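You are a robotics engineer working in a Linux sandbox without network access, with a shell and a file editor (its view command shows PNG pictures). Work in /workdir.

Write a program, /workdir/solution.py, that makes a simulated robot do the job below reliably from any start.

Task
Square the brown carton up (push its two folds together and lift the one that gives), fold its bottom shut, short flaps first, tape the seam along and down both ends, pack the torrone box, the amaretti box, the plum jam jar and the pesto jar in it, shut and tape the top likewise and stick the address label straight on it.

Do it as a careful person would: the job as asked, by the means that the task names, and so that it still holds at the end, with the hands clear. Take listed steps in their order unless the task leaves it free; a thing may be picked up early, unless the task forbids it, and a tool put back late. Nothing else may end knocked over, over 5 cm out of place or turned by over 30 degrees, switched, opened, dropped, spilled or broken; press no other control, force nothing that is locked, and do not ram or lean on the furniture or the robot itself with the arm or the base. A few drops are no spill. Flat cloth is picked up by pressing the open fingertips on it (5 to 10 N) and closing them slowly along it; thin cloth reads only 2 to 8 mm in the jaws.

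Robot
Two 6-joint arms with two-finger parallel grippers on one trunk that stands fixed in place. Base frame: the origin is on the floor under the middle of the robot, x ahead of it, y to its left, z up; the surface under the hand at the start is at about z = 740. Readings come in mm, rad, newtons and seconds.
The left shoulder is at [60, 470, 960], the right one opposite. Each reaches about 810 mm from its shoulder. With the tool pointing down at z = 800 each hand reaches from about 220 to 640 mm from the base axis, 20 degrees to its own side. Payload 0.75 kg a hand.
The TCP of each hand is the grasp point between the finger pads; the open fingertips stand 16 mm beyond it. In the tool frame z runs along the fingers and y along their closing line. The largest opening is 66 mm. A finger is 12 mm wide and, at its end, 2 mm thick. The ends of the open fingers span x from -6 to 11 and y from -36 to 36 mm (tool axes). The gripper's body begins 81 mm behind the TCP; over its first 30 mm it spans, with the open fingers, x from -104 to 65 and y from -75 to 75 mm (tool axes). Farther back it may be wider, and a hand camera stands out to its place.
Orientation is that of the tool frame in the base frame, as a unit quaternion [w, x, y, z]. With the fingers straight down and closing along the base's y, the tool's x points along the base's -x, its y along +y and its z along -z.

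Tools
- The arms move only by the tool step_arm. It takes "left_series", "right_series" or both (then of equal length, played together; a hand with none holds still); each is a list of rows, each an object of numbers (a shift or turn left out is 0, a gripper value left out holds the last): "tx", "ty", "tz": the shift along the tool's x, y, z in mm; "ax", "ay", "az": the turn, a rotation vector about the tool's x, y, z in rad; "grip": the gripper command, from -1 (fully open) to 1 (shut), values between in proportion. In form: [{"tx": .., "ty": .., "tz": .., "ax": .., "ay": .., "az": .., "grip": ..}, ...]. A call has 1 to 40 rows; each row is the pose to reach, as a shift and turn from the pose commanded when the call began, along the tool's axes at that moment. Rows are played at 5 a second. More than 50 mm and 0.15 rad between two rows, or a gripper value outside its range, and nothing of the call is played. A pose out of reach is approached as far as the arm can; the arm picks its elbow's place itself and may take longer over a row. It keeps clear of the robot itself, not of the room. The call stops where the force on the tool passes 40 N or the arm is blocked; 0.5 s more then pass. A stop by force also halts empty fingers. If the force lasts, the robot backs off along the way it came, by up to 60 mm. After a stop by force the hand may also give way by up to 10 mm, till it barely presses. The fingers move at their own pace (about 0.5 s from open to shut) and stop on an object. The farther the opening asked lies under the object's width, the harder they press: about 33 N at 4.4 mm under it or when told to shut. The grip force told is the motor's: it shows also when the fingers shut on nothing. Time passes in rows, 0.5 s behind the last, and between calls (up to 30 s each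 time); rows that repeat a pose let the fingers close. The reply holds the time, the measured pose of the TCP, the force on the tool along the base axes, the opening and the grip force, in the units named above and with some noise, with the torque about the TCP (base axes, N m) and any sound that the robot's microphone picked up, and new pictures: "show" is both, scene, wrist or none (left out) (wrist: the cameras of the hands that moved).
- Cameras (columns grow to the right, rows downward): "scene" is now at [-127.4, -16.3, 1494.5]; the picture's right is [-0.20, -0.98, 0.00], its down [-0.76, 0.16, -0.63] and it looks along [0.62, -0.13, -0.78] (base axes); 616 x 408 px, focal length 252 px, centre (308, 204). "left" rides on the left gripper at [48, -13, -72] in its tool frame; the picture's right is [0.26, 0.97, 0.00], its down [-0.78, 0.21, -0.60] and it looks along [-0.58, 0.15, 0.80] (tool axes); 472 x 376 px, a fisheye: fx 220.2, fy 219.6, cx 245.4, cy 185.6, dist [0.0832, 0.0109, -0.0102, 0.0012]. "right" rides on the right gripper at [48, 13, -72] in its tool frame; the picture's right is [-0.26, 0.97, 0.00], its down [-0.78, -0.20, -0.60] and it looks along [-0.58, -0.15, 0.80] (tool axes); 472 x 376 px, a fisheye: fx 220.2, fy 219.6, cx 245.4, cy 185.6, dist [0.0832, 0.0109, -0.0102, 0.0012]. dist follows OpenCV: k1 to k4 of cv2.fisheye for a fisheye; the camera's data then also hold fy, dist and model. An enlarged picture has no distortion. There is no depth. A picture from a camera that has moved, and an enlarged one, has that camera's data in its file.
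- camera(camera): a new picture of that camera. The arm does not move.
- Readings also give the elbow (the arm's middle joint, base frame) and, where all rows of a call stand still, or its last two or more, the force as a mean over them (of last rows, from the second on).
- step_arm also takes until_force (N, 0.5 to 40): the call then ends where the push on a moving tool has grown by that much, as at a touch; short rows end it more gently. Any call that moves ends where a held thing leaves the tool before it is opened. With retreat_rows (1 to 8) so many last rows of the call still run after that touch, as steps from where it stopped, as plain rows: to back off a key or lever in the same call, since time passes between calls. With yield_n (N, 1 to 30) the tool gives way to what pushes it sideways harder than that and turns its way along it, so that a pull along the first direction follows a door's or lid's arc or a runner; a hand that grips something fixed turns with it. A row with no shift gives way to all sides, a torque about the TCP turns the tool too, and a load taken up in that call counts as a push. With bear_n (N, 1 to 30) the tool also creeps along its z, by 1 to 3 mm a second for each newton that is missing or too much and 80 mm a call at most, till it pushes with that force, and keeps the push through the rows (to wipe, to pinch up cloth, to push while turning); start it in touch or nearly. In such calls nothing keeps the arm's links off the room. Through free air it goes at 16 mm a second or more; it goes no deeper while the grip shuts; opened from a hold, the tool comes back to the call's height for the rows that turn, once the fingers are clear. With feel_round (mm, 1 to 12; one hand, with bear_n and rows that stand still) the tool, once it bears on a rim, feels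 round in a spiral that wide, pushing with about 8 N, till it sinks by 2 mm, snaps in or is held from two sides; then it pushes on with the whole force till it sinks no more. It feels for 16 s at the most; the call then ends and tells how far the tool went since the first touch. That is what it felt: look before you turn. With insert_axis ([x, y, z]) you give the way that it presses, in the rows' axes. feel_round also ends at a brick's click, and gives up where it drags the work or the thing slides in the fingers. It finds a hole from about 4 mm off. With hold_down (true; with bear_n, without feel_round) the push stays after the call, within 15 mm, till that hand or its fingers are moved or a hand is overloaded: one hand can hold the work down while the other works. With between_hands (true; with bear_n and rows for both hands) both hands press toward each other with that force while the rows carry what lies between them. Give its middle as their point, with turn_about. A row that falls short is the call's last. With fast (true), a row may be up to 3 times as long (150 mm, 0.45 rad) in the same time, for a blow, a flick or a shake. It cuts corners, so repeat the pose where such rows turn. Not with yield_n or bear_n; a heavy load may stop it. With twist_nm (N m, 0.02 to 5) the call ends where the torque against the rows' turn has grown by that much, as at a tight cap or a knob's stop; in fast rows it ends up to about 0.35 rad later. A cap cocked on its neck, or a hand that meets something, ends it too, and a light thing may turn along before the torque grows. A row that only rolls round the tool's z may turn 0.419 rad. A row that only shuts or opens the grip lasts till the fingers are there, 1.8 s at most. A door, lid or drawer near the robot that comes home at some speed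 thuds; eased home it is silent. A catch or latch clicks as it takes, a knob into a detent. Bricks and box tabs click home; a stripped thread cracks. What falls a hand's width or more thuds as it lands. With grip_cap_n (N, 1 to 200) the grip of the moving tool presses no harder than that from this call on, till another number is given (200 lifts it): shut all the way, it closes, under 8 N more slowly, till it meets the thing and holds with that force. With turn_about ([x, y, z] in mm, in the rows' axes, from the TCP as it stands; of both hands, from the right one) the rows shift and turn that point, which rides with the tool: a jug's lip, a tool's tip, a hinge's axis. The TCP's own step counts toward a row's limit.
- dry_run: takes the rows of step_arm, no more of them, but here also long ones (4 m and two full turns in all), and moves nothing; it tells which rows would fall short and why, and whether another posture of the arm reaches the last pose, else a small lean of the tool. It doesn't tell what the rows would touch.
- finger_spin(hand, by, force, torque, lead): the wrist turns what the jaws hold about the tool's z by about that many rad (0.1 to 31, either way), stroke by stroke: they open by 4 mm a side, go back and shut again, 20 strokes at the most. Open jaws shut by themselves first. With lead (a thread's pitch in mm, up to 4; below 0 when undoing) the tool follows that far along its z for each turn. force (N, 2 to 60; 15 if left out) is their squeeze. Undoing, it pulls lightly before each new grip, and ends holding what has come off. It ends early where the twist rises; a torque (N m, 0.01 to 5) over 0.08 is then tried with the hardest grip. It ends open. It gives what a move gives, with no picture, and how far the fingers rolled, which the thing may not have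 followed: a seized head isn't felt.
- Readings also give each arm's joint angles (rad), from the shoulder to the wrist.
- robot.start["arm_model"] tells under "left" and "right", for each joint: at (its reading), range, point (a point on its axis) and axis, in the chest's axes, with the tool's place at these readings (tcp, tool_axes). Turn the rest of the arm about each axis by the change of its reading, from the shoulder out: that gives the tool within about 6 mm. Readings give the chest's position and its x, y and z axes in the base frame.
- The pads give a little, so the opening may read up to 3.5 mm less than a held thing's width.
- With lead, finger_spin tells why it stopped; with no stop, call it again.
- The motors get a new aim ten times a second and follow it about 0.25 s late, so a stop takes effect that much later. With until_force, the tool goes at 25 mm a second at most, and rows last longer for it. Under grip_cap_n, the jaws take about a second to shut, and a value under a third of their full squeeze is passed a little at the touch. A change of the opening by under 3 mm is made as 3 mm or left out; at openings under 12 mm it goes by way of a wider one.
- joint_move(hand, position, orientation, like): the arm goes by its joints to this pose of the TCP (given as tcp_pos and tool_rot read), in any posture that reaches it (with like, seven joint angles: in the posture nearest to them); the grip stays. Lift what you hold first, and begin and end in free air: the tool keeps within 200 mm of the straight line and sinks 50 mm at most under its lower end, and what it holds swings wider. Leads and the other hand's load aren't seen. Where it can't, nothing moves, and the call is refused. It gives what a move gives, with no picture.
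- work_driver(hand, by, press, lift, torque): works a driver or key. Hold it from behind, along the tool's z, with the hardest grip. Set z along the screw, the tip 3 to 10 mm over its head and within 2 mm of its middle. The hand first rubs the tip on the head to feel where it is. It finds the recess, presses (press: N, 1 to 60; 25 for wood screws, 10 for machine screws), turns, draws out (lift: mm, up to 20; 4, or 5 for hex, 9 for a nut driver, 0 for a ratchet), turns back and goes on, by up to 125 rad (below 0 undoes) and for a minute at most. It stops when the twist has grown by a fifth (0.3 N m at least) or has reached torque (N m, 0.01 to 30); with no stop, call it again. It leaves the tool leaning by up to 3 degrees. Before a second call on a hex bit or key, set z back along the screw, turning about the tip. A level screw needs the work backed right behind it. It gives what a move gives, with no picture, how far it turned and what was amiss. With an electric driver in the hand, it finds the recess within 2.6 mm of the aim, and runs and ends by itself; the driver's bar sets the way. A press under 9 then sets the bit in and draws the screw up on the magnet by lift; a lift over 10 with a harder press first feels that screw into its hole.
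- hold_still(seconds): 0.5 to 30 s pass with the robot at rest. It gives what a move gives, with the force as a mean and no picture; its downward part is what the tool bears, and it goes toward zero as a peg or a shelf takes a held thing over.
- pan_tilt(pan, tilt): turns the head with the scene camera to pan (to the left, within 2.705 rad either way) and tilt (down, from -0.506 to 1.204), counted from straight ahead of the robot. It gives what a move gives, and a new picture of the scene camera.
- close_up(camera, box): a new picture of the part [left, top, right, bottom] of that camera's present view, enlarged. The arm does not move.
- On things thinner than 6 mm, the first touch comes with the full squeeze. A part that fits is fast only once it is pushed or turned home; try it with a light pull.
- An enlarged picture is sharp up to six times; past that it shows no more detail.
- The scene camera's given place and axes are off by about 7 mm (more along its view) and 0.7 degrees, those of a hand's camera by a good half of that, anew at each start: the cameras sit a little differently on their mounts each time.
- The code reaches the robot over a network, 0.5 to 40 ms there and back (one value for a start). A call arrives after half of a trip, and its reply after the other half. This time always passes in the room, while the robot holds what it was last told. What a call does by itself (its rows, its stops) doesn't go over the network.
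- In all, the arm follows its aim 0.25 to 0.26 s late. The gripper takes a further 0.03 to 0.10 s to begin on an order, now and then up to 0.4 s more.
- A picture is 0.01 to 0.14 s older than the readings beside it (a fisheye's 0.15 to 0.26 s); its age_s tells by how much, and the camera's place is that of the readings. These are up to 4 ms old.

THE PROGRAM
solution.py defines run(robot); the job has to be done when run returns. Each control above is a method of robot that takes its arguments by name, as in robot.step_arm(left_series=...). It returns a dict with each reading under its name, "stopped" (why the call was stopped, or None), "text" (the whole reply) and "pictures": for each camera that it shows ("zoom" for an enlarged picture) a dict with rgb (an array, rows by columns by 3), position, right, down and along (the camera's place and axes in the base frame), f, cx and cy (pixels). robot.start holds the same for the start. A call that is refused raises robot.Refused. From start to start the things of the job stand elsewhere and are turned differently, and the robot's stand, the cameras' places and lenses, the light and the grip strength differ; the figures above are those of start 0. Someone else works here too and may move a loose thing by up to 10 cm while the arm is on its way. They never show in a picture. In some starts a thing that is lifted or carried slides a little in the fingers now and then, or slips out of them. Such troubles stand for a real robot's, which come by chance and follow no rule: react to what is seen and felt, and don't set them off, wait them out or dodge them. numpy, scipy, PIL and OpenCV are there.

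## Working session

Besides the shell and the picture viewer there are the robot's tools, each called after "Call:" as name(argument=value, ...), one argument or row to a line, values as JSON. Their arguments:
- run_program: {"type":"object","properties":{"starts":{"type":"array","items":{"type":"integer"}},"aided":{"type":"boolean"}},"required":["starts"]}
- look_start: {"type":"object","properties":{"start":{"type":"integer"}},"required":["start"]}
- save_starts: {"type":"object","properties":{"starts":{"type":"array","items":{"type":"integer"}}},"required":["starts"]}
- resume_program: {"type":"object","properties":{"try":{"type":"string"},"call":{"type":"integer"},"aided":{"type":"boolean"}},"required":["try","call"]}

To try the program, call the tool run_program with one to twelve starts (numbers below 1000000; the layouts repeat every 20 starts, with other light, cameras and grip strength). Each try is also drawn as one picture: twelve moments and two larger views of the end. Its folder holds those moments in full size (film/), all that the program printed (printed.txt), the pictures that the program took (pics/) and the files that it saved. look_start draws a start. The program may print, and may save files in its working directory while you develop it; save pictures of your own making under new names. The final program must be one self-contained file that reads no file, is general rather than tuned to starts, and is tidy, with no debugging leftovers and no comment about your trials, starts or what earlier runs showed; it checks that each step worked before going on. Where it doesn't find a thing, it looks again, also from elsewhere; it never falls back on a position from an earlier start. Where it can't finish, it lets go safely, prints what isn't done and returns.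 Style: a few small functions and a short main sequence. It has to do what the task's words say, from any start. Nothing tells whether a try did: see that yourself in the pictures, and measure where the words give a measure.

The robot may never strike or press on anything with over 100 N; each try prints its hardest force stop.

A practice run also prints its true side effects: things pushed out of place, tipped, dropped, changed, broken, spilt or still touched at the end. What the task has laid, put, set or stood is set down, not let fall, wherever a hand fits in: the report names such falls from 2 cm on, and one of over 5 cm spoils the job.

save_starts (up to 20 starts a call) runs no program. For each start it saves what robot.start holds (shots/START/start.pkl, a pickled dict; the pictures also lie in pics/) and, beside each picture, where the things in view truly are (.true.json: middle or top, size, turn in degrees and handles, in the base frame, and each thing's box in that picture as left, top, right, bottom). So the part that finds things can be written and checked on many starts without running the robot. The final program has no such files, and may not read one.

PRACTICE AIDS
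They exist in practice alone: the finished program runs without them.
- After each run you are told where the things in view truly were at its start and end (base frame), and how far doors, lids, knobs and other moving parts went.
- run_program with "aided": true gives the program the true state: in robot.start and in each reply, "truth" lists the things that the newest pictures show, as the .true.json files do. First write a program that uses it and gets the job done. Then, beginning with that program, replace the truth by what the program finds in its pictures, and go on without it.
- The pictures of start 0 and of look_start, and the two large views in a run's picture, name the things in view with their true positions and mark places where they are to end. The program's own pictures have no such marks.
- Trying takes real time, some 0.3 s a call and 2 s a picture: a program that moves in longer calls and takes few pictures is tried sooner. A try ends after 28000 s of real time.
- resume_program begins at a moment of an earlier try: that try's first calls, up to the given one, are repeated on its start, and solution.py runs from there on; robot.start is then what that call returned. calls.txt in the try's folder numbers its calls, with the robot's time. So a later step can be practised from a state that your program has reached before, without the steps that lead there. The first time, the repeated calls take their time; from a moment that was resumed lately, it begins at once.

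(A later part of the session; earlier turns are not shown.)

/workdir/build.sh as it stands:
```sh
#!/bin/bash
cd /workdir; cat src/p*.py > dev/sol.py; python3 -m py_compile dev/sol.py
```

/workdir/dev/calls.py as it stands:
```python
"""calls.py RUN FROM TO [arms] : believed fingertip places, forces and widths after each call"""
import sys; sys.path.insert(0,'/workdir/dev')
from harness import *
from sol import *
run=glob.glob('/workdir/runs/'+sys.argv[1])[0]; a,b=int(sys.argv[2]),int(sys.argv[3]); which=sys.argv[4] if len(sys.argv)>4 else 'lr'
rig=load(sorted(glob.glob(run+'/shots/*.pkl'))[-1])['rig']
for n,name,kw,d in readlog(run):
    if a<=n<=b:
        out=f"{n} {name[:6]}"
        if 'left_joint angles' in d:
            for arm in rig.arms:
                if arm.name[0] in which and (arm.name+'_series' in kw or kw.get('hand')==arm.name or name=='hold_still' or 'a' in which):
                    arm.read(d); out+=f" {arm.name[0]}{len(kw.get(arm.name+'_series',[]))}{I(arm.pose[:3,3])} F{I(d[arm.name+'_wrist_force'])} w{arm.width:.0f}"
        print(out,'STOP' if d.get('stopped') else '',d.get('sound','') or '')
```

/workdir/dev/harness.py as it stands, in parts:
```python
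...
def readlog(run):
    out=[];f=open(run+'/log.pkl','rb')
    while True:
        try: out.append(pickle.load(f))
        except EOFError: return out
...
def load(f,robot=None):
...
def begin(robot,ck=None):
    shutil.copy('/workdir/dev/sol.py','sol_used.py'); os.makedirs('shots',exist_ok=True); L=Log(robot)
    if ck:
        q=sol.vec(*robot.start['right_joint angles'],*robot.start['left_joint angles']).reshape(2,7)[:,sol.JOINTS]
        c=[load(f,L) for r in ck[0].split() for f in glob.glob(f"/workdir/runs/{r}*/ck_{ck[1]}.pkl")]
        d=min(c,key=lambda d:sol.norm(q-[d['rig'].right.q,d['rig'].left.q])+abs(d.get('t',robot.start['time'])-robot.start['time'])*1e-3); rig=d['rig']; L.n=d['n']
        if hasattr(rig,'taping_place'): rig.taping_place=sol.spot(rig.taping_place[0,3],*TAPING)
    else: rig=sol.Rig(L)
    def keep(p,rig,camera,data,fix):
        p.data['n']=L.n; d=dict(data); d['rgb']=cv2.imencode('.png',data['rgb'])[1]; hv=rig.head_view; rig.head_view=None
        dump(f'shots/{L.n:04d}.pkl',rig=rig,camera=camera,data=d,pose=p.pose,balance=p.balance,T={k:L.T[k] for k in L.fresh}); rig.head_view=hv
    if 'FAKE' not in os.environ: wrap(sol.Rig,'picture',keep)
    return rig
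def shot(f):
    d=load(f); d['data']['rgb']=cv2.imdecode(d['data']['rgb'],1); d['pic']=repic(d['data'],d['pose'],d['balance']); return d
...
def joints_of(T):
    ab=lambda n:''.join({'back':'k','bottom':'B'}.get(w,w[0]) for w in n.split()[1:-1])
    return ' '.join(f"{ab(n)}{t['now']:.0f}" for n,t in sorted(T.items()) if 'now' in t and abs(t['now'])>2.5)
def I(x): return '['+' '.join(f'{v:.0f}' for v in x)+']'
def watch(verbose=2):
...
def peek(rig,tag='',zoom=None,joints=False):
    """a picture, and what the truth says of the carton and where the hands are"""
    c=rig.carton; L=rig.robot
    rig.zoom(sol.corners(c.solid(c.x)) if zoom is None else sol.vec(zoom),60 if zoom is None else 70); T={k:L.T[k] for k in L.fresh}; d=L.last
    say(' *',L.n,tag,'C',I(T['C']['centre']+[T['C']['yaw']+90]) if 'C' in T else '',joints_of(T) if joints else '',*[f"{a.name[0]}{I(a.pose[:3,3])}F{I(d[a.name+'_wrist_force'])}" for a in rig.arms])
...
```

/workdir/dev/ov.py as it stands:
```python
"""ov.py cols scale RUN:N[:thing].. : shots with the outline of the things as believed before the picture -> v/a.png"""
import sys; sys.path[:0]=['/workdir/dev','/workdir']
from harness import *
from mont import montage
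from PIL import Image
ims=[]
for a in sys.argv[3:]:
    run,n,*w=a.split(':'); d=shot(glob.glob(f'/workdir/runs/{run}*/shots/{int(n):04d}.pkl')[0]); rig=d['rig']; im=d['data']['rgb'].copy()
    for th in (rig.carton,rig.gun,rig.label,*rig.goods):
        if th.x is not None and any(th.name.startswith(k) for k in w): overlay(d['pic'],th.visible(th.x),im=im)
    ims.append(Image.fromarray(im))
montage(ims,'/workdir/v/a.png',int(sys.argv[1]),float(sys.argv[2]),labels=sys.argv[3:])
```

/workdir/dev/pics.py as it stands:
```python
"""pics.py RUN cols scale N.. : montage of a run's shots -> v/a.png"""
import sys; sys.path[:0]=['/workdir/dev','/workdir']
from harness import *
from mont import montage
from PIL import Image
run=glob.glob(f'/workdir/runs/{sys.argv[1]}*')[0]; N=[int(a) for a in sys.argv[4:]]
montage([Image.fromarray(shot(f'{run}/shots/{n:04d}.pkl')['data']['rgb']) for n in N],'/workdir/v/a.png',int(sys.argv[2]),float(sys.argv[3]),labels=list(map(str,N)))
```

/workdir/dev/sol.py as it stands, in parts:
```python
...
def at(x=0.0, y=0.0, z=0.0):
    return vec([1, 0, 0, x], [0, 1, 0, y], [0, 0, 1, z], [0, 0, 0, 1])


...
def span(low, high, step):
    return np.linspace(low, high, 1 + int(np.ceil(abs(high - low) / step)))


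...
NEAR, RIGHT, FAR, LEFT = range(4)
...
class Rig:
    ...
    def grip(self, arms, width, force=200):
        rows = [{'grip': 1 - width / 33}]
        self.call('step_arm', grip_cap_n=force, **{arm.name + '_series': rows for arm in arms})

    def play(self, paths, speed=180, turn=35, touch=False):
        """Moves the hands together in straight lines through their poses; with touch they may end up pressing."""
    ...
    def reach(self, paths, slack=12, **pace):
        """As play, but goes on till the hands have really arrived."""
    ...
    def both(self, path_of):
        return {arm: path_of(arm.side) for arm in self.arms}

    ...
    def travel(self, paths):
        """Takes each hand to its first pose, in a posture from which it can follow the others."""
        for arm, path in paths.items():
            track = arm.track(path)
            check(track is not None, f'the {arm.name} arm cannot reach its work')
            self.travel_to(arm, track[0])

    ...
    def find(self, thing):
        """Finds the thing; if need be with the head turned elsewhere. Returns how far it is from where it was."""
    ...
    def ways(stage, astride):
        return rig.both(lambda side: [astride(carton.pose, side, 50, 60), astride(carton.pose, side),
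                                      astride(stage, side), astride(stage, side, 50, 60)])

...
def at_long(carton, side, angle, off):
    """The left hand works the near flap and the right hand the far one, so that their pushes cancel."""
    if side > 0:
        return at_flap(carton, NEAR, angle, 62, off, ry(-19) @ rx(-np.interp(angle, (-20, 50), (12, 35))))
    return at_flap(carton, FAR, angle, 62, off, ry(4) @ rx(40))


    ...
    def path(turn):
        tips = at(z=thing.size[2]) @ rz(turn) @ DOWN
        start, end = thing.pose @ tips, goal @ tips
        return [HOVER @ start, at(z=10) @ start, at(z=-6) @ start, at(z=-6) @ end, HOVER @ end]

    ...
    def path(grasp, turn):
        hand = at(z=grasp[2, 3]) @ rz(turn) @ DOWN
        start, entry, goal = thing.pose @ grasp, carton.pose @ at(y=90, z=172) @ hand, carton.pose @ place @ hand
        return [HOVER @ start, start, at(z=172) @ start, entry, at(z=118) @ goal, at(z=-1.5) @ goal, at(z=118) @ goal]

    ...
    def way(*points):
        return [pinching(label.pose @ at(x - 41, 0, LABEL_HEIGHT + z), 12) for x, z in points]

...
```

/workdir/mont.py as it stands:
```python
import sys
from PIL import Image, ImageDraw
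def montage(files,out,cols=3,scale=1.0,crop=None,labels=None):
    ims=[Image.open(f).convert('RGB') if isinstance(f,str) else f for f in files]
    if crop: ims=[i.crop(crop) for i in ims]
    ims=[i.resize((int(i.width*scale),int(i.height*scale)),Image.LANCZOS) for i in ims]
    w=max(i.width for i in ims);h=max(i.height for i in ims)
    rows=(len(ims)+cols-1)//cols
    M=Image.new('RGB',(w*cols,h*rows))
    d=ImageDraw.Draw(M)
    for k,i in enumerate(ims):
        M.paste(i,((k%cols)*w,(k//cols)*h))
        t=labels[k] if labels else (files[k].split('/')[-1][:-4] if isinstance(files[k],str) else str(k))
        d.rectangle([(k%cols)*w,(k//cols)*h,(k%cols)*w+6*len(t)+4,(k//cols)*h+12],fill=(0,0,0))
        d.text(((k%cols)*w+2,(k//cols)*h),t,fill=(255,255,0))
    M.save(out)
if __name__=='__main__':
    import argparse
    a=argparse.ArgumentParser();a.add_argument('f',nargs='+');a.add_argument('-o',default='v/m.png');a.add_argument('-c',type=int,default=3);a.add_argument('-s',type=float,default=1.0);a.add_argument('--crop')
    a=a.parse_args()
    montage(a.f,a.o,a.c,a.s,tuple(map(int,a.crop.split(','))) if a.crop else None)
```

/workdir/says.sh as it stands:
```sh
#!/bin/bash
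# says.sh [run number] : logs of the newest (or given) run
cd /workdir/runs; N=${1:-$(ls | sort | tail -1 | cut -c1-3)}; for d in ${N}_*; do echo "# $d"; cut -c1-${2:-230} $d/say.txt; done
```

```bash
cd /workdir && python3 dev/ov.py 4 0.8 084_start1:298:c 084_start1:312:c 084_start1:324:c 084_start1:326:c 084_start1:328:c 084_start1:336:c 084_start1:343:c 084_start1:346:c 084_start1:354:c 084_start1:361:c 084_start1:389:c 084_start1:394:c 2>&1 | tail -1 ; ls runs/084_start1/shots | tr '\n' ' ' | tail -c 760 | head -c 300; python3 - <<'E'
import sys; sys.path.insert(0,'/workdir/dev')
from harness import *
for f in sorted(glob.glob('/workdir/runs/084_start1/shots/*.pkl')):
    n=int(f[-8:-4])
    if 275<n<405:
        d=shot(f); T=d['T']; print(n,d['camera'],d['rig'].carton.stance,I(d['rig'].carton.x),T.get('C',{}).get('centre'),T.get('C',{}).get('yaw'),joints_of(T))
E
```

```text
IndexError: list index out of range
pkl 0115.pkl 0120.pkl 0133.pkl 0134.pkl 0135.pkl 0139.pkl 0144.pkl 0160.pkl 0161.pkl 0165.pkl 0170.pkl 0183.pkl 0184.pkl 0188.pkl 0193.pkl 0209.pkl 0212.pkl 0215.pkl 0223.pkl 0225.pkl 0227.pkl 0232.pkl 0249.pkl 0254.pkl 0264.pkl 0269.pkl 0282.pkl 0290.pkl 0297.pkl 0305.pkl 0312.pkl 0317.pkl 0324.pkl282 scene lying [354 -142 1 37 -0 -0 -0 -0] [351.0, -146.0, 742.0] -88.0 k88 l92 r92
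290 scene lying [355 -141 2 92 -0 -0 -0 -0] [351.0, -146.0, 742.0] -88.0 k88 l92 r92
297 scene inverted [344 20 0 89 -0 -0 -0 -0] [271.0, 15.0, 876.0] -89.0 k91 l89 r89
305 scene inverted [357 21 1 90 -1 -0 1 0] [271.0, 15.0, 876.0] -89.0 k91 l89 r89
312 scene inverted [357 21 1 90 -1 94 1 94] [270.0, 19.0, 876.0] -90.0 k91 lB93 l89 rB96 r89
317 scene inverted [357 24 0 89 -1 98 0 96] [270.0, 19.0, 876.0] -90.0 k91 lB93 l89 rB96 r89
324 scene inverted [356 25 0 89 52 99 52 95] [208.0, 54.0, 871.0] -102.0 kB9 k92 fB38 lB92 l88 rB96 r88
325 scene inverted [356 25 0 89 52 99 52 95] [208.0, 54.0, 871.0] -102.0 kB9 k92 fB38 lB92 l88 rB96 r88
326 scene inverted [356 25 0 89 52 99 52 95] [208.0, 54.0, 871.0] -102.0 kB9 k92 fB38 lB92 l88 rB96 r88
328 scene inverted [303 36 -5 81 50 101 50 95] [208.0, 54.0, 871.0] -102.0 kB9 k92 fB38 lB92 l88 rB96 r88
336 scene inverted [305 33 -0 77 51 101 52 94] [210.0, 53.0, 871.0] -101.0 kB9 k92 fB38 lB92 l88 rB96 r88
343 scene inverted [369 -204 34 78 50 101 54 89] [295.0, -245.0, 876.0] -63.0 kB10 k92 fB38 lB92 l88 rB96 r88
344 scene inverted [369 -204 34 78 50 101 54 89] [295.0, -245.0, 876.0] -63.0 kB10 k92 fB38 ft-5 lB92 l88 rB96 r88
345 scene inverted [369 -204 34 78 50 101 54 89] [295.0, -245.0, 876.0] -63.0 kB10 k92 fB38 ft-5 lB92 l88 rB96 r88
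346 scene inverted [369 -204 34 78 50 101 54 89] [295.0, -245.0, 876.0] -63.0 kB10 k92 fB38 ft-5 lB92 l88 rB96 r88
347 scene inverted [369 -204 34 78 50 101 54 89] [295.0, -245.0, 876.0] -63.0 kB10 k92 fB38 ft-5 lB92 l88 rB96 r88
348 scene inverted [369 -204 34 78 50 101 54 89] [295.0, -245.0, 876.0] -63.0 kB10 k92 fB38 ft-5 lB92 l88 rB96 r88
349 scene inverted [369 -204 34 78 50 101 54 89] [295.0, -245.0, 876.0] -63.0 kB10 k92 fB38 ft-5 lB92 l88 rB96 r88
350 scene inverted [369 -207 29 88 43 102 58 90] [295.0, -245.0, 876.0] -63.0 kB10 k92 fB38 ft-5 lB92 l88 rB96 r88
354 scene inverted [369 -207 29 88 43 102 58 90] [295.0, -245.0, 876.0] -63.0 kB10 k92 fB38 ft-5 lB92 l88 rB96 r88
361 scene inverted [369 -204 34 88 38 102 63 92] [299.0, -254.0, 876.0] -55.0 kB10 k92 fB38 ft-6 lB92 l88 rB96 r88
362 scene inverted [368 -206 37 88 38 101 74 90] [299.0, -254.0, 876.0] -55.0 kB10 k92 fB38 ft-6 lB92 l88 rB96 r88
368 right inverted [368 -206 37 88 38 101 74 90] [299.0, -254.0, 876.0] -55.0 kB10 k92 fB38 ft-6 lB92 l88 rB96 r88
371 right inverted [368 -206 37 88 38 101 74 90] [299.0, -254.0, 876.0] -55.0 kB10 k92 fB38 ft-6 lB92 l88 rB96 r88
383 right inverted [368 -206 37 88 38 101 74 90] [299.0, -254.0, 876.0] -55.0 kB10 k92 fB38 ft-6 lB92 l88 rB96 r88
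384 scene inverted [368 -206 37 88 38 101 74 90] [299.0, -254.0, 876.0] -55.0 kB10 k92 fB38 ft-6 lB92 l88 rB96 r88
389 scene inverted [368 -206 37 88 38 101 74 90] [299.0, -254.0, 876.0] -55.0 kB10 k92 fB38 ft-6 lB92 l88 rB96 r88
394 scene inverted [367 -206 37 88 90 90 90 90] [313.0, -238.0, 876.0] -60.0 kB10 k92 fB44 ft-9 lB92 l88 rB96
403 right inverted [379 -199 32 87 91 90 89 90] [315.0, -216.0, 876.0] -60.0 kB10 k92 fB38 ft-6 lB108 l88 rB96
404 scene inverted [379 -199 32 87 91 90 89 90] [315.0, -216.0, 876.0] -60.0 kB10 k92 fB38 ft-6 lB108 l88 rB96
```

```bash
cd /workdir && python3 dev/calls.py 084_start1 312 326 lr | cut -c1-110; python3 dev/ov.py 3 1 084_start1:312:c 084_start1:317:c 084_start1:324:c 084_start1:328:c 084_start1:389:c 084_start1:403:c
```

```text
312 close_  
313 hold_s l0[355 261 1021] F[6 -2 1] w66 r0[359 -219 1020] F[5 3 0] w66  
314 step_a l1[353 262 1021] F[1 -2 -0] w0 r1[360 -219 1020] F[4 2 -0] w0  
315 joint_ l0[246 94 1059] F[-2 6 -3] w0  
316 joint_ r0[466 -46 1059] F[-11 -7 -5] w0  
317 close_  
318 step_a l5[247 25 988] F[-1 7 -2] w0 r5[465 26 989] F[-10 -9 -3] w0  
319 step_a l1[247 24 990] F[1 -1 -3] w0 r1[466 28 989] F[12 11 1] w0  
320 step_a l1[247 24 997] F[2 -4 -1] w0 r1[466 25 995] F[14 11 2] w0  
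321 step_a l18[343 23 935] F[3 -2 7] w0 r18[377 24 937] F[1 -1 11] w0  
322 hold_s l0[345 25 933] F[3 -1 6] w0 r0[377 23 938] F[0 -1 12] w0  
323 step_a l15[290 155 1079] F[3 -5 3] w0 r15[425 -107 1076] F[9 5 2] w0  
324 close_  
325 camera  
326 close_  
```

View /workdir/v/a.png

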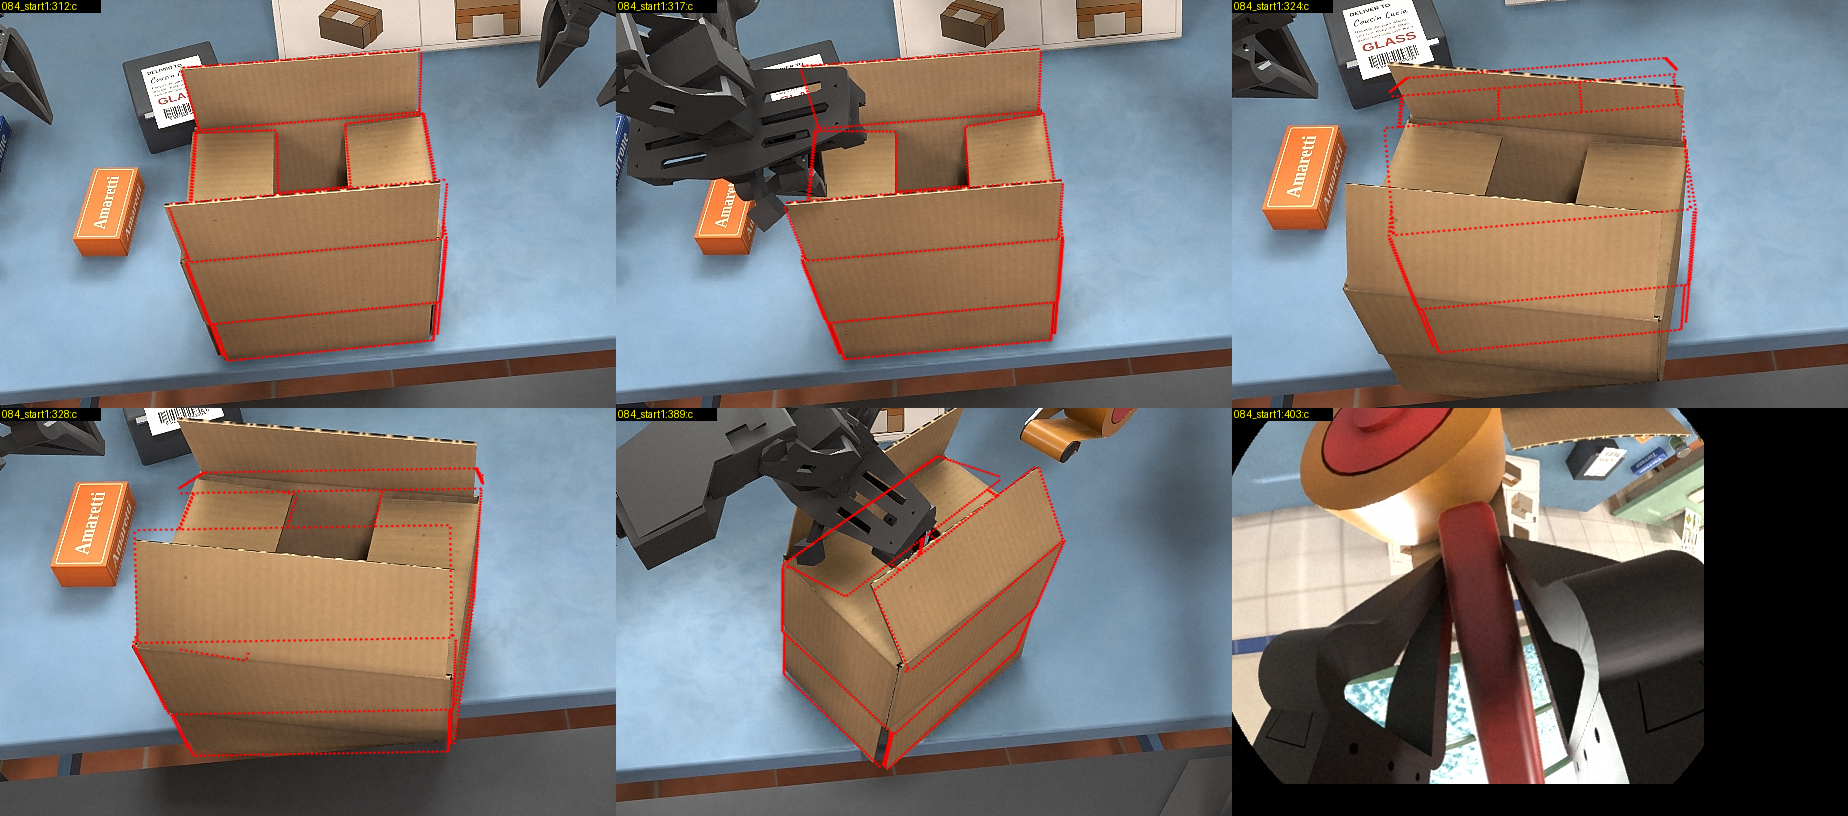

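```bash
cd /workdir && cat runs/084_start8/printed.txt | tail; tail -3 runs/084_start8/calls.txt; python3 dev/calls.py 084_start8 210 228 l | cut -c1-90;  python3 dev/calls.py 084_start4 143 156 l | cut -c1-90; python3 - <<'E'
import sys; sys.path.insert(0,'/workdir/dev')
from harness import *
for r in sorted(glob.glob('/workdir/runs/0[5678]*')):
    try: L=readlog(r)
    except Exception as e: continue
    for n,name,kw,d in L:
        t=d.get('text','')
        if 'thud' in t or 'sound' in t.lower(): print(r[-12:],n,name,d['time'],[l[:150] for l in t.split('\n') if 'thud' in l or 'sound' in l.lower()])
E
```

```text
252 232.6 s step_arm
253 233.6 s step_arm
254 233.6 s camera
210 close_  
211 step_a l1[431 386 835] F[0 -1 -4] w65  
212 joint_ l0[240 106 856] F[-3 6 0] w65  
213 hold_s l0[240 106 856] F[-2 7 1] w65  
214 camera  
215 step_a l3[237 106 817] F[1 -2 2] w65  
216 step_a l1[235 105 816] F[1 -1 4] w65  
217 hold_s l0[235 105 816] F[1 -2 2] w65  
218 camera  
219 step_a l3[238 105 779] F[0 -0 3] w65  
220 step_a l1[239 108 779] F[-3 5 1] w65  
221 step_a l1[241 107 780] F[0 3 -1] w65  
222 step_a l1[241 105 781] F[-1 3 -0] w49  
223 step_a l5[241 105 858] F[-1 1 -4] w49  
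224 step_a l16[262 114 863] F[-1 2 -1] w21 STOP 
225 step_a l1[262 114 863] F[-1 1 -1] w66  
226 step_a l8[261 114 991] F[0 0 -3] w66  
227 step_a  
228 joint_ l0[402 466 1025] F[6 -0 3] w66  
143 close_  
144 step_a l1[394 472 1027] F[1 0 -2] w66  
145 joint_ l0[309 147 834] F[1 -0 3] w66  
146 hold_s l0[309 146 834] F[1 -1 3] w66  
147 camera  
148 step_a l3[310 134 794] F[-4 3 3] w66  
149 hold_s l0[311 133 794] F[-3 4 2] w66  
150 camera  
151 step_a l3[311 137 760] F[1 -1 3] w66  
152 step_a l1[309 138 758] F[2 -0 1] w66  
153 step_a l1[309 139 758] F[0 -0 3] w44  
154 step_a l5[311 139 838] F[1 -1 1] w24 STOP 
155 step_a l1[311 139 838] F[-0 0 0] w66  
156 step_a l8[310 156 963] F[-1 -0 -4] w66  Traceback (most recent call last):
  File "<stdin>", line 6, in <module>
ValueError: not enough values to unpack (expected 4, got 3)
```

```bash
cd /workdir && python3 - <<'E'
import sys; sys.path.insert(0,'/workdir/dev')
from harness import *
for r in sorted(glob.glob('/workdir/runs/0[5678]*')):
    try: L=[l for l in readlog(r) if len(l)==4]
    except Exception as e: continue
    out=[]
    # grips that closed on something, and how they ended
    held={'left':None,'right':None}
    for n,name,kw,d in L:
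        for a in held:
            w=d.get(a+'_gripper_width'); f=d.get(a+'_finger_force')
            if w is None: continue
            rows=kw.get(a+'_series') if name=='step_arm' else None
            if rows and len(rows)==1 and 'grip' in rows[0]:
                if rows[0]['grip']>0.99 and w>15 and held[a] is None: held[a]=(n,d['time'],w)
                elif rows[0]['grip']<0.99 and held[a]: out.append(f"{a[0]}{held[a][0]}w{held[a][2]:.0f}:{d['time']-held[a][1]:.0f}s"); held[a]=None
            elif held[a] and w<held[a][2]-7: out.append(f"{a[0]}{held[a][0]}w{held[a][2]:.0f}:LOST@{n},{d['time']-held[a][1]:.1f}s"); held[a]=None
    if out: print(r[14:],' '.join(out))
E
```

```text
057_start18 r118w22:7s l138w44:10s l161w54:13s
057_start19 r120w22:6s l141w44:11s
057_start6 r117w22:5s l137w44:11s l157w54:7s l176w49:10s
058_start18 r119w22:8s l140w44:10s l159w54:13s
058_start19 r121w22:6s
058_start6 r118w22:6s l135w45:12s l154w54:10s l172w48:9s
059_start19 r122w22:7s l144w45:12s l197w54:11s l219w49:10s l240w49:8s
059_start6 r119w22:5s l146w44:12s l167w54:10s l186w49:8s l203w49:10s
074_start6 r341w22:LOST@378,79.6s
077_start6 r345w22:LOST@349,8.9s
079_start6 r341w22:112s
080_start6 l467w44:15s l490w54:12s l519w48:12s l540w48:LOST@541,2.3s
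082_start19 r393w22:110s l512w44:15s l536w54:11s l562w49:14s l587w49:14s r648w22:79s
083_start19 r651w22:107s r774w22:7s
084_start0 r124w22:7s l145w44:11s l170w54:11s l190w48:8s l213w49:10s
084_start1 r122w22:7s l148w44:11s l172w49:9s l197w49:10s r375w22:79s
084_start2 r124w22:8s l149w44:10s l176w54:8s l198w49:11s l224w48:8s r362w22:108s l490w44:13s l510w54:13s l546w48:14s l578w49:13s r641w22:107s r748w22:6s
084_start3 r126w22:8s l150w44:12s l177w54:11s l203w49:10s l225w49:9s r391w22:104s
084_start4 r121w22:7s l153w44:LOST@154,2.3s
084_start7 r128w22:7s
084_start8 r121w22:5s l152w44:12s l199w54:9s l222w49:LOST@224,3.0s
```

```bash
cd /workdir && ./build.sh && cat > solution.py <<'E'
import sys; sys.path.insert(0,'/workdir/dev')
from harness import *
from sol import *
def run(robot):
    rig=begin(robot,('084_start1','5')); watch(1); carton=rig.carton
    rig.grip(rig.arms,0)
    hand_at,walls,end,off,rest=at_long,[NEAR,FAR],102,5,52; way=1
    def paths(side):
        begin = way * min(way * carton.x[4:][walls]) - way * 5
        first, last = hand_at(carton, side, begin, off + way * 14), hand_at(carton, side, rest - way * 25, off + way * 10)
        return ([at(y=side * 70, z=65) @ first, at(y=side * 20, z=35) @ first, first],
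                [hand_at(carton, side, angle, off) for angle in span(begin, end, 15)],
                [hand_at(carton, side, angle, off + way * 3) for angle in span(end, rest - way * 25, 15)[1:]]
                + [at(z=45) @ last, at(y=side * 130, z=80) @ last])
    rig.travel(rig.both(lambda side: sum(paths(side), [])))
    rig.find(carton); ways=rig.both(paths)
    rig.reach({arm: way[0] for arm, way in ways.items()}); peek(rig,'first',joints=True)
    for k in range(len(ways[rig.left][1])):
        rig.play({arm: way[1][k:k+1] for arm, way in ways.items()}, speed=60, touch=True); peek(rig,str(k),joints=True)
E
```

```text
(no output)
```

Call:
resume_program(
  try="084_start1",
  call=313,
  aided=true,
)

```text
start 1: the program ran to its end; ended at 390 s after 26 calls; force stops 1, the hardest at 44 N; side effects: gift carton back bottom is still touched; gift carton front bottom is still touched; picture: runs/085_start1/film.png
truly, at the start (base frame, mm): brown carton middle [468.0, -93.0, 742.0], turned -92.0 degrees; torrone box middle [485.0, 149.0, 755.0], turned 35.0 degrees; brown carton inside top [419.0, -91.0, 823.0], turned -92.0 degrees; amaretti box middle [477.0, 274.0, 758.0], turned -5.0 degrees; plum jam jar middle [339.0, 110.0, 770.0], turned -73.0 degrees; pesto jar middle [298.0, 189.0, 770.0], turned -90.0 degrees; address label middle [620.0, 188.0, 815.0], turned -74.0 degrees; brown carton left bottom flap middle [377.0, -54.0, 748.0], turned to 0.0 degrees (shut 90.0, open 0.0); brown carton front bottom flap middle [372.0, -89.0, 742.0], turned to 0.0 degrees (shut 90.0, open 0.0); brown carton back bottom flap middle [365.0, -248.0, 751.0], turned to 0.0 degrees (shut 90.0, open 0.0); brown carton left wall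 middle [470.0, -58.0, 748.0], turned to 2.0 degrees (shut 90.0, open 0.0); label feeder middle [645.0, 195.0, 777.0], turned -74.0 degrees; brown carton back wall middle [461.0, -253.0, 751.0], turned to 178.0 degrees (shut 90.0, open 0.0); brown carton left top flap middle [562.0, -62.0, 748.0], turned to 0.0 degrees (shut 90.0, open 0.0); brown carton front top flap middle [565.0, -97.0, 742.0], turned to 0.0 degrees (shut 90.0, open 0.0); brown carton back top flap middle [558.0, -257.0, 751.0], turned to 0.0 degrees (shut 90.0, open 0.0)
truly, at the end (base frame, mm): brown carton middle [213.0, 62.0, 872.0], turned -109.0 degrees; torrone box middle [582.0, 455.0, 755.0], turned 0.0 degrees; brown carton inside top [289.0, 35.0, 924.0], turned -109.0 degrees; amaretti box middle [477.0, 274.0, 758.0], turned -5.0 degrees; plum jam jar middle [373.0, 455.0, 770.0], turned -74.0 degrees; pesto jar middle [461.0, 454.0, 770.0], turned -94.0 degrees; address label middle [620.0, 188.0, 815.0], turned -74.0 degrees; brown carton back bottom flap middle [356.0, 9.0, 972.0], turned to 12.3 degrees (shut 90.0, open 0.0); brown carton back wall middle [366.0, 5.0, 876.0], turned to 91.0 degrees (shut 90.0, open 0.0); brown carton left bottom flap middle [313.0, 106.0, 924.0], turned to 92.5 degrees (shut 90.0, open 0.0); brown carton front bottom flap middle [248.0, 50.0, 942.0], turned to 72.0 degrees (shut 90.0, open 0.0); brown carton right bottom flap middle [264.0, -38.0, 922.0], turned to 95.7 degrees (shut 90.0, open 0.0); brown carton left wall middle [328.0, 144.0, 874.0], turned to 89.0 degrees (shut 90.0, open 0.0); brown carton right wall middle [251.0, -76.0, 874.0], turned to 89.0 degrees (shut 90.0, open 0.0); brown carton back top flap middle [369.0, 4.0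, 780.0], turned to -1.2 degrees (shut 90.0, open 0.0); brown carton left top flap middle [330.0, 143.0, 782.0], turned to 0.9 degrees (shut 90.0, open 0.0)
truly, parts that move: brown carton left bottom flap turns from 90 (shut) to 0 (open) degrees: 0 at the start, 0 to 152.6 on the way, 92.5 at the end; brown carton front bottom flap turns from 90 (shut) to 0 (open) degrees: 0 at the start, 0 to 84.3 on the way, 72 at the end; brown carton back bottom flap turns from 90 (shut) to 0 (open) degrees: 0 at the start, 0 to 27.8 on the way, 12.3 at the end; brown carton left wall turns from 90 (shut) to 0 (open) degrees: 2 at the start, 2 to 135 on the way, 89 at the end; brown carton back wall turns from 90 (shut) to 0 (open) degrees: 178 at the start, 45 to 178 on the way, 91 at the end; brown carton left top flap turns from 90 (shut) to 0 (open) degrees: 0 at the start, 0 to 0.9 on the way, 0.9 at the end; brown carton front top flap turns from 90 (shut) to 0 (open) degrees: 0 at the start, 0 to 8.2 on the way, 6 at the end; brown carton back top flap turns from 90 (shut) to 0 (open) degrees: 0 at the start, -2 to 1.7 on the way, -1.2 at the end
```

```bash
cd /workdir && ./says.sh
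```

```text
# 085_start1
   317 head carton 0.96 [357 24 1 89 -1 99 1 95] err[5 5 1] k91 lB93 l89 rB96 r89
 * 321 first C [270 19 876 0] k91 lB93 l89 rB96 r89 l[247 24 995]F[3 -8 2] r[465 25 992]F[10 8 1]
 * 323 0 C [270 19 876 0] k91 lB93 l89 rB96 r89 l[261 27 995]F[-3 7 -2] r[454 23 996]F[12 9 2]
 * 325 1 C [274 36 876 -7] kB4 k91 fB3 lB93 l89 rB96 r89 l[273 25 996]F[1 -8 2] r[444 19 997]F[14 9 1]
 * 327 2 C [274 36 876 -7] kB8 k92 fB10 lB93 l88 rB96 r88 l[281 22 995]F[-1 -8 2] r[438 13 995]F[13 8 2]
 * 329 3 C [274 36 876 -7] kB12 k92 fB17 lB93 l88 rB96 r88 l[288 19 991]F[-3 -6 2] r[433 8 992]F[15 6 2]
 * 331 4 C [272 36 876 -7] kB17 k92 fB34 ft3 lB93 l88 rB96 r88 l[304 19 985]F[-4 -4 4] r[428 5 987]F[15 4 4]
 * 333 5 C [266 37 876 -7] kB21 k92 fB54 ft7 lB93 l88 rB96 r88 l[314 18 969]F[-5 -1 6] r[419 6 980]F[15 4 5]
 * 335 6 C [264 37 876 -7] kB28 k92 fB67 ft8 lB93 l88 rB96 r88 l[319 18 957]F[-6 -1 6] r[416 6 973]F[15 4 6]
 * 337 7 C [241 42 876 -8] kB18 k92 fB84 ft6 lB93 l88 rB96 r88 l[325 18 943]F[-4 -1 6] r[408 8 947]F[6 0 3]
 * 339 8 C [213 62 872 -19] kB12 k91 fB72 lB92 l89 rB96 r89 l[338 26 929]F[0 -2 6] r[381 24 938]F[1 -1 10]
```

```bash
cd /workdir && python3 - <<'E'
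import sys; sys.path.insert(0,'/workdir/dev')
from harness import *
from sol import *
rig=load(glob.glob('/workdir/runs/084_start1/ck_5.pkl')[0])['rig']
for n,name,kw,d in readlog('/workdir/runs/085_start1'):
    if name=='step_arm' and n>=319: 
        print(n,len(kw.get('right_series',[])),[l[:200] for l in d['text'].split('\n') if not re.match(r'(time|left|right|chest|head)',l)],np.round(d['right_joint angles'],2).tolist(),d['right_wrist_torque'])
c=rig.carton
for a in span(-6,102,15): print(int(a),I(at_long(c,1,a,5)[:3,3]),I(at_long(c,-1,a,5)[:3,3]))
print(rig.right.range.T)
E
python3 dev/pics.py 085_start1 3 1 321 325 329 333 335 337
```

```text
319 1 ['stops so far: 1, the hardest at 44 N'] [0.67, 0.81, 0.0, 0.66, 0.64, 1.33, 0.7] [-0.17, 0.04, -0.04]
320 1 ['stops so far: 1, the hardest at 44 N'] [0.67, 0.8, 0.0, 0.66, 0.64, 1.34, 0.71] [-0.03, 0.09, 0.05]
322 2 ['stops so far: 1, the hardest at 44 N'] [0.68, 0.72, 0.0, 0.8, 0.65, 1.27, 0.68] [-0.12, 0.09, 0.02]
324 2 ['stops so far: 1, the hardest at 44 N'] [0.69, 0.66, 0.0, 0.91, 0.65, 1.22, 0.66] [-0.08, 0.1, 0.03]
326 2 ['stops so far: 1, the hardest at 44 N'] [0.69, 0.61, 0.0, 1.01, 0.65, 1.16, 0.65] [-0.13, -0.05, -0.01]
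328 2 ['stops so far: 1, the hardest at 44 N'] [0.7, 0.56, 0.0, 1.1, 0.66, 1.11, 0.63] [-0.13, 0.0, -0.05]
330 2 ['stops so far: 1, the hardest at 44 N'] [0.7, 0.53, 0.0, 1.17, 0.66, 1.06, 0.62] [-0.13, 0.0, -0.05]
332 2 ['stops so far: 1, the hardest at 44 N'] [0.71, 0.51, 0.0, 1.24, 0.68, 1.01, 0.59] [-0.12, -0.01, 0.01]
334 2 ['stops so far: 1, the hardest at 44 N'] [0.72, 0.49, 0.0, 1.3, 0.71, 0.96, 0.56] [-0.07, 0.02, -0.07]
336 2 ['stops so far: 1, the hardest at 44 N'] [0.73, 0.52, 0.0, 1.33, 0.72, 0.93, 0.54] [0.02, -0.03, -0.18]
338 2 ['stops so far: 1, the hardest at 44 N'] [0.78, 0.52, 0.0, 1.36, 0.75, 0.92, 0.51] [-0.23, 0.28, 0.09]
-6 [261 25 994] [452 24 994]
7 [278 25 995] [435 24 995]
21 [292 25 992] [421 24 992]
34 [306 25 987] [407 24 987]
48 [317 25 978] [396 23 978]
61 [327 25 967] [386 23 967]
75 [333 25 954] [380 23 954]
88 [337 25 939] [376 23 939]
102 [336 25 925] [377 23 925]
[[-3.1 -1.8  0.  -3.1 -1.8 -3.1]
 [ 3.1  1.2  3.1  3.1  2.2  3.1]]
```

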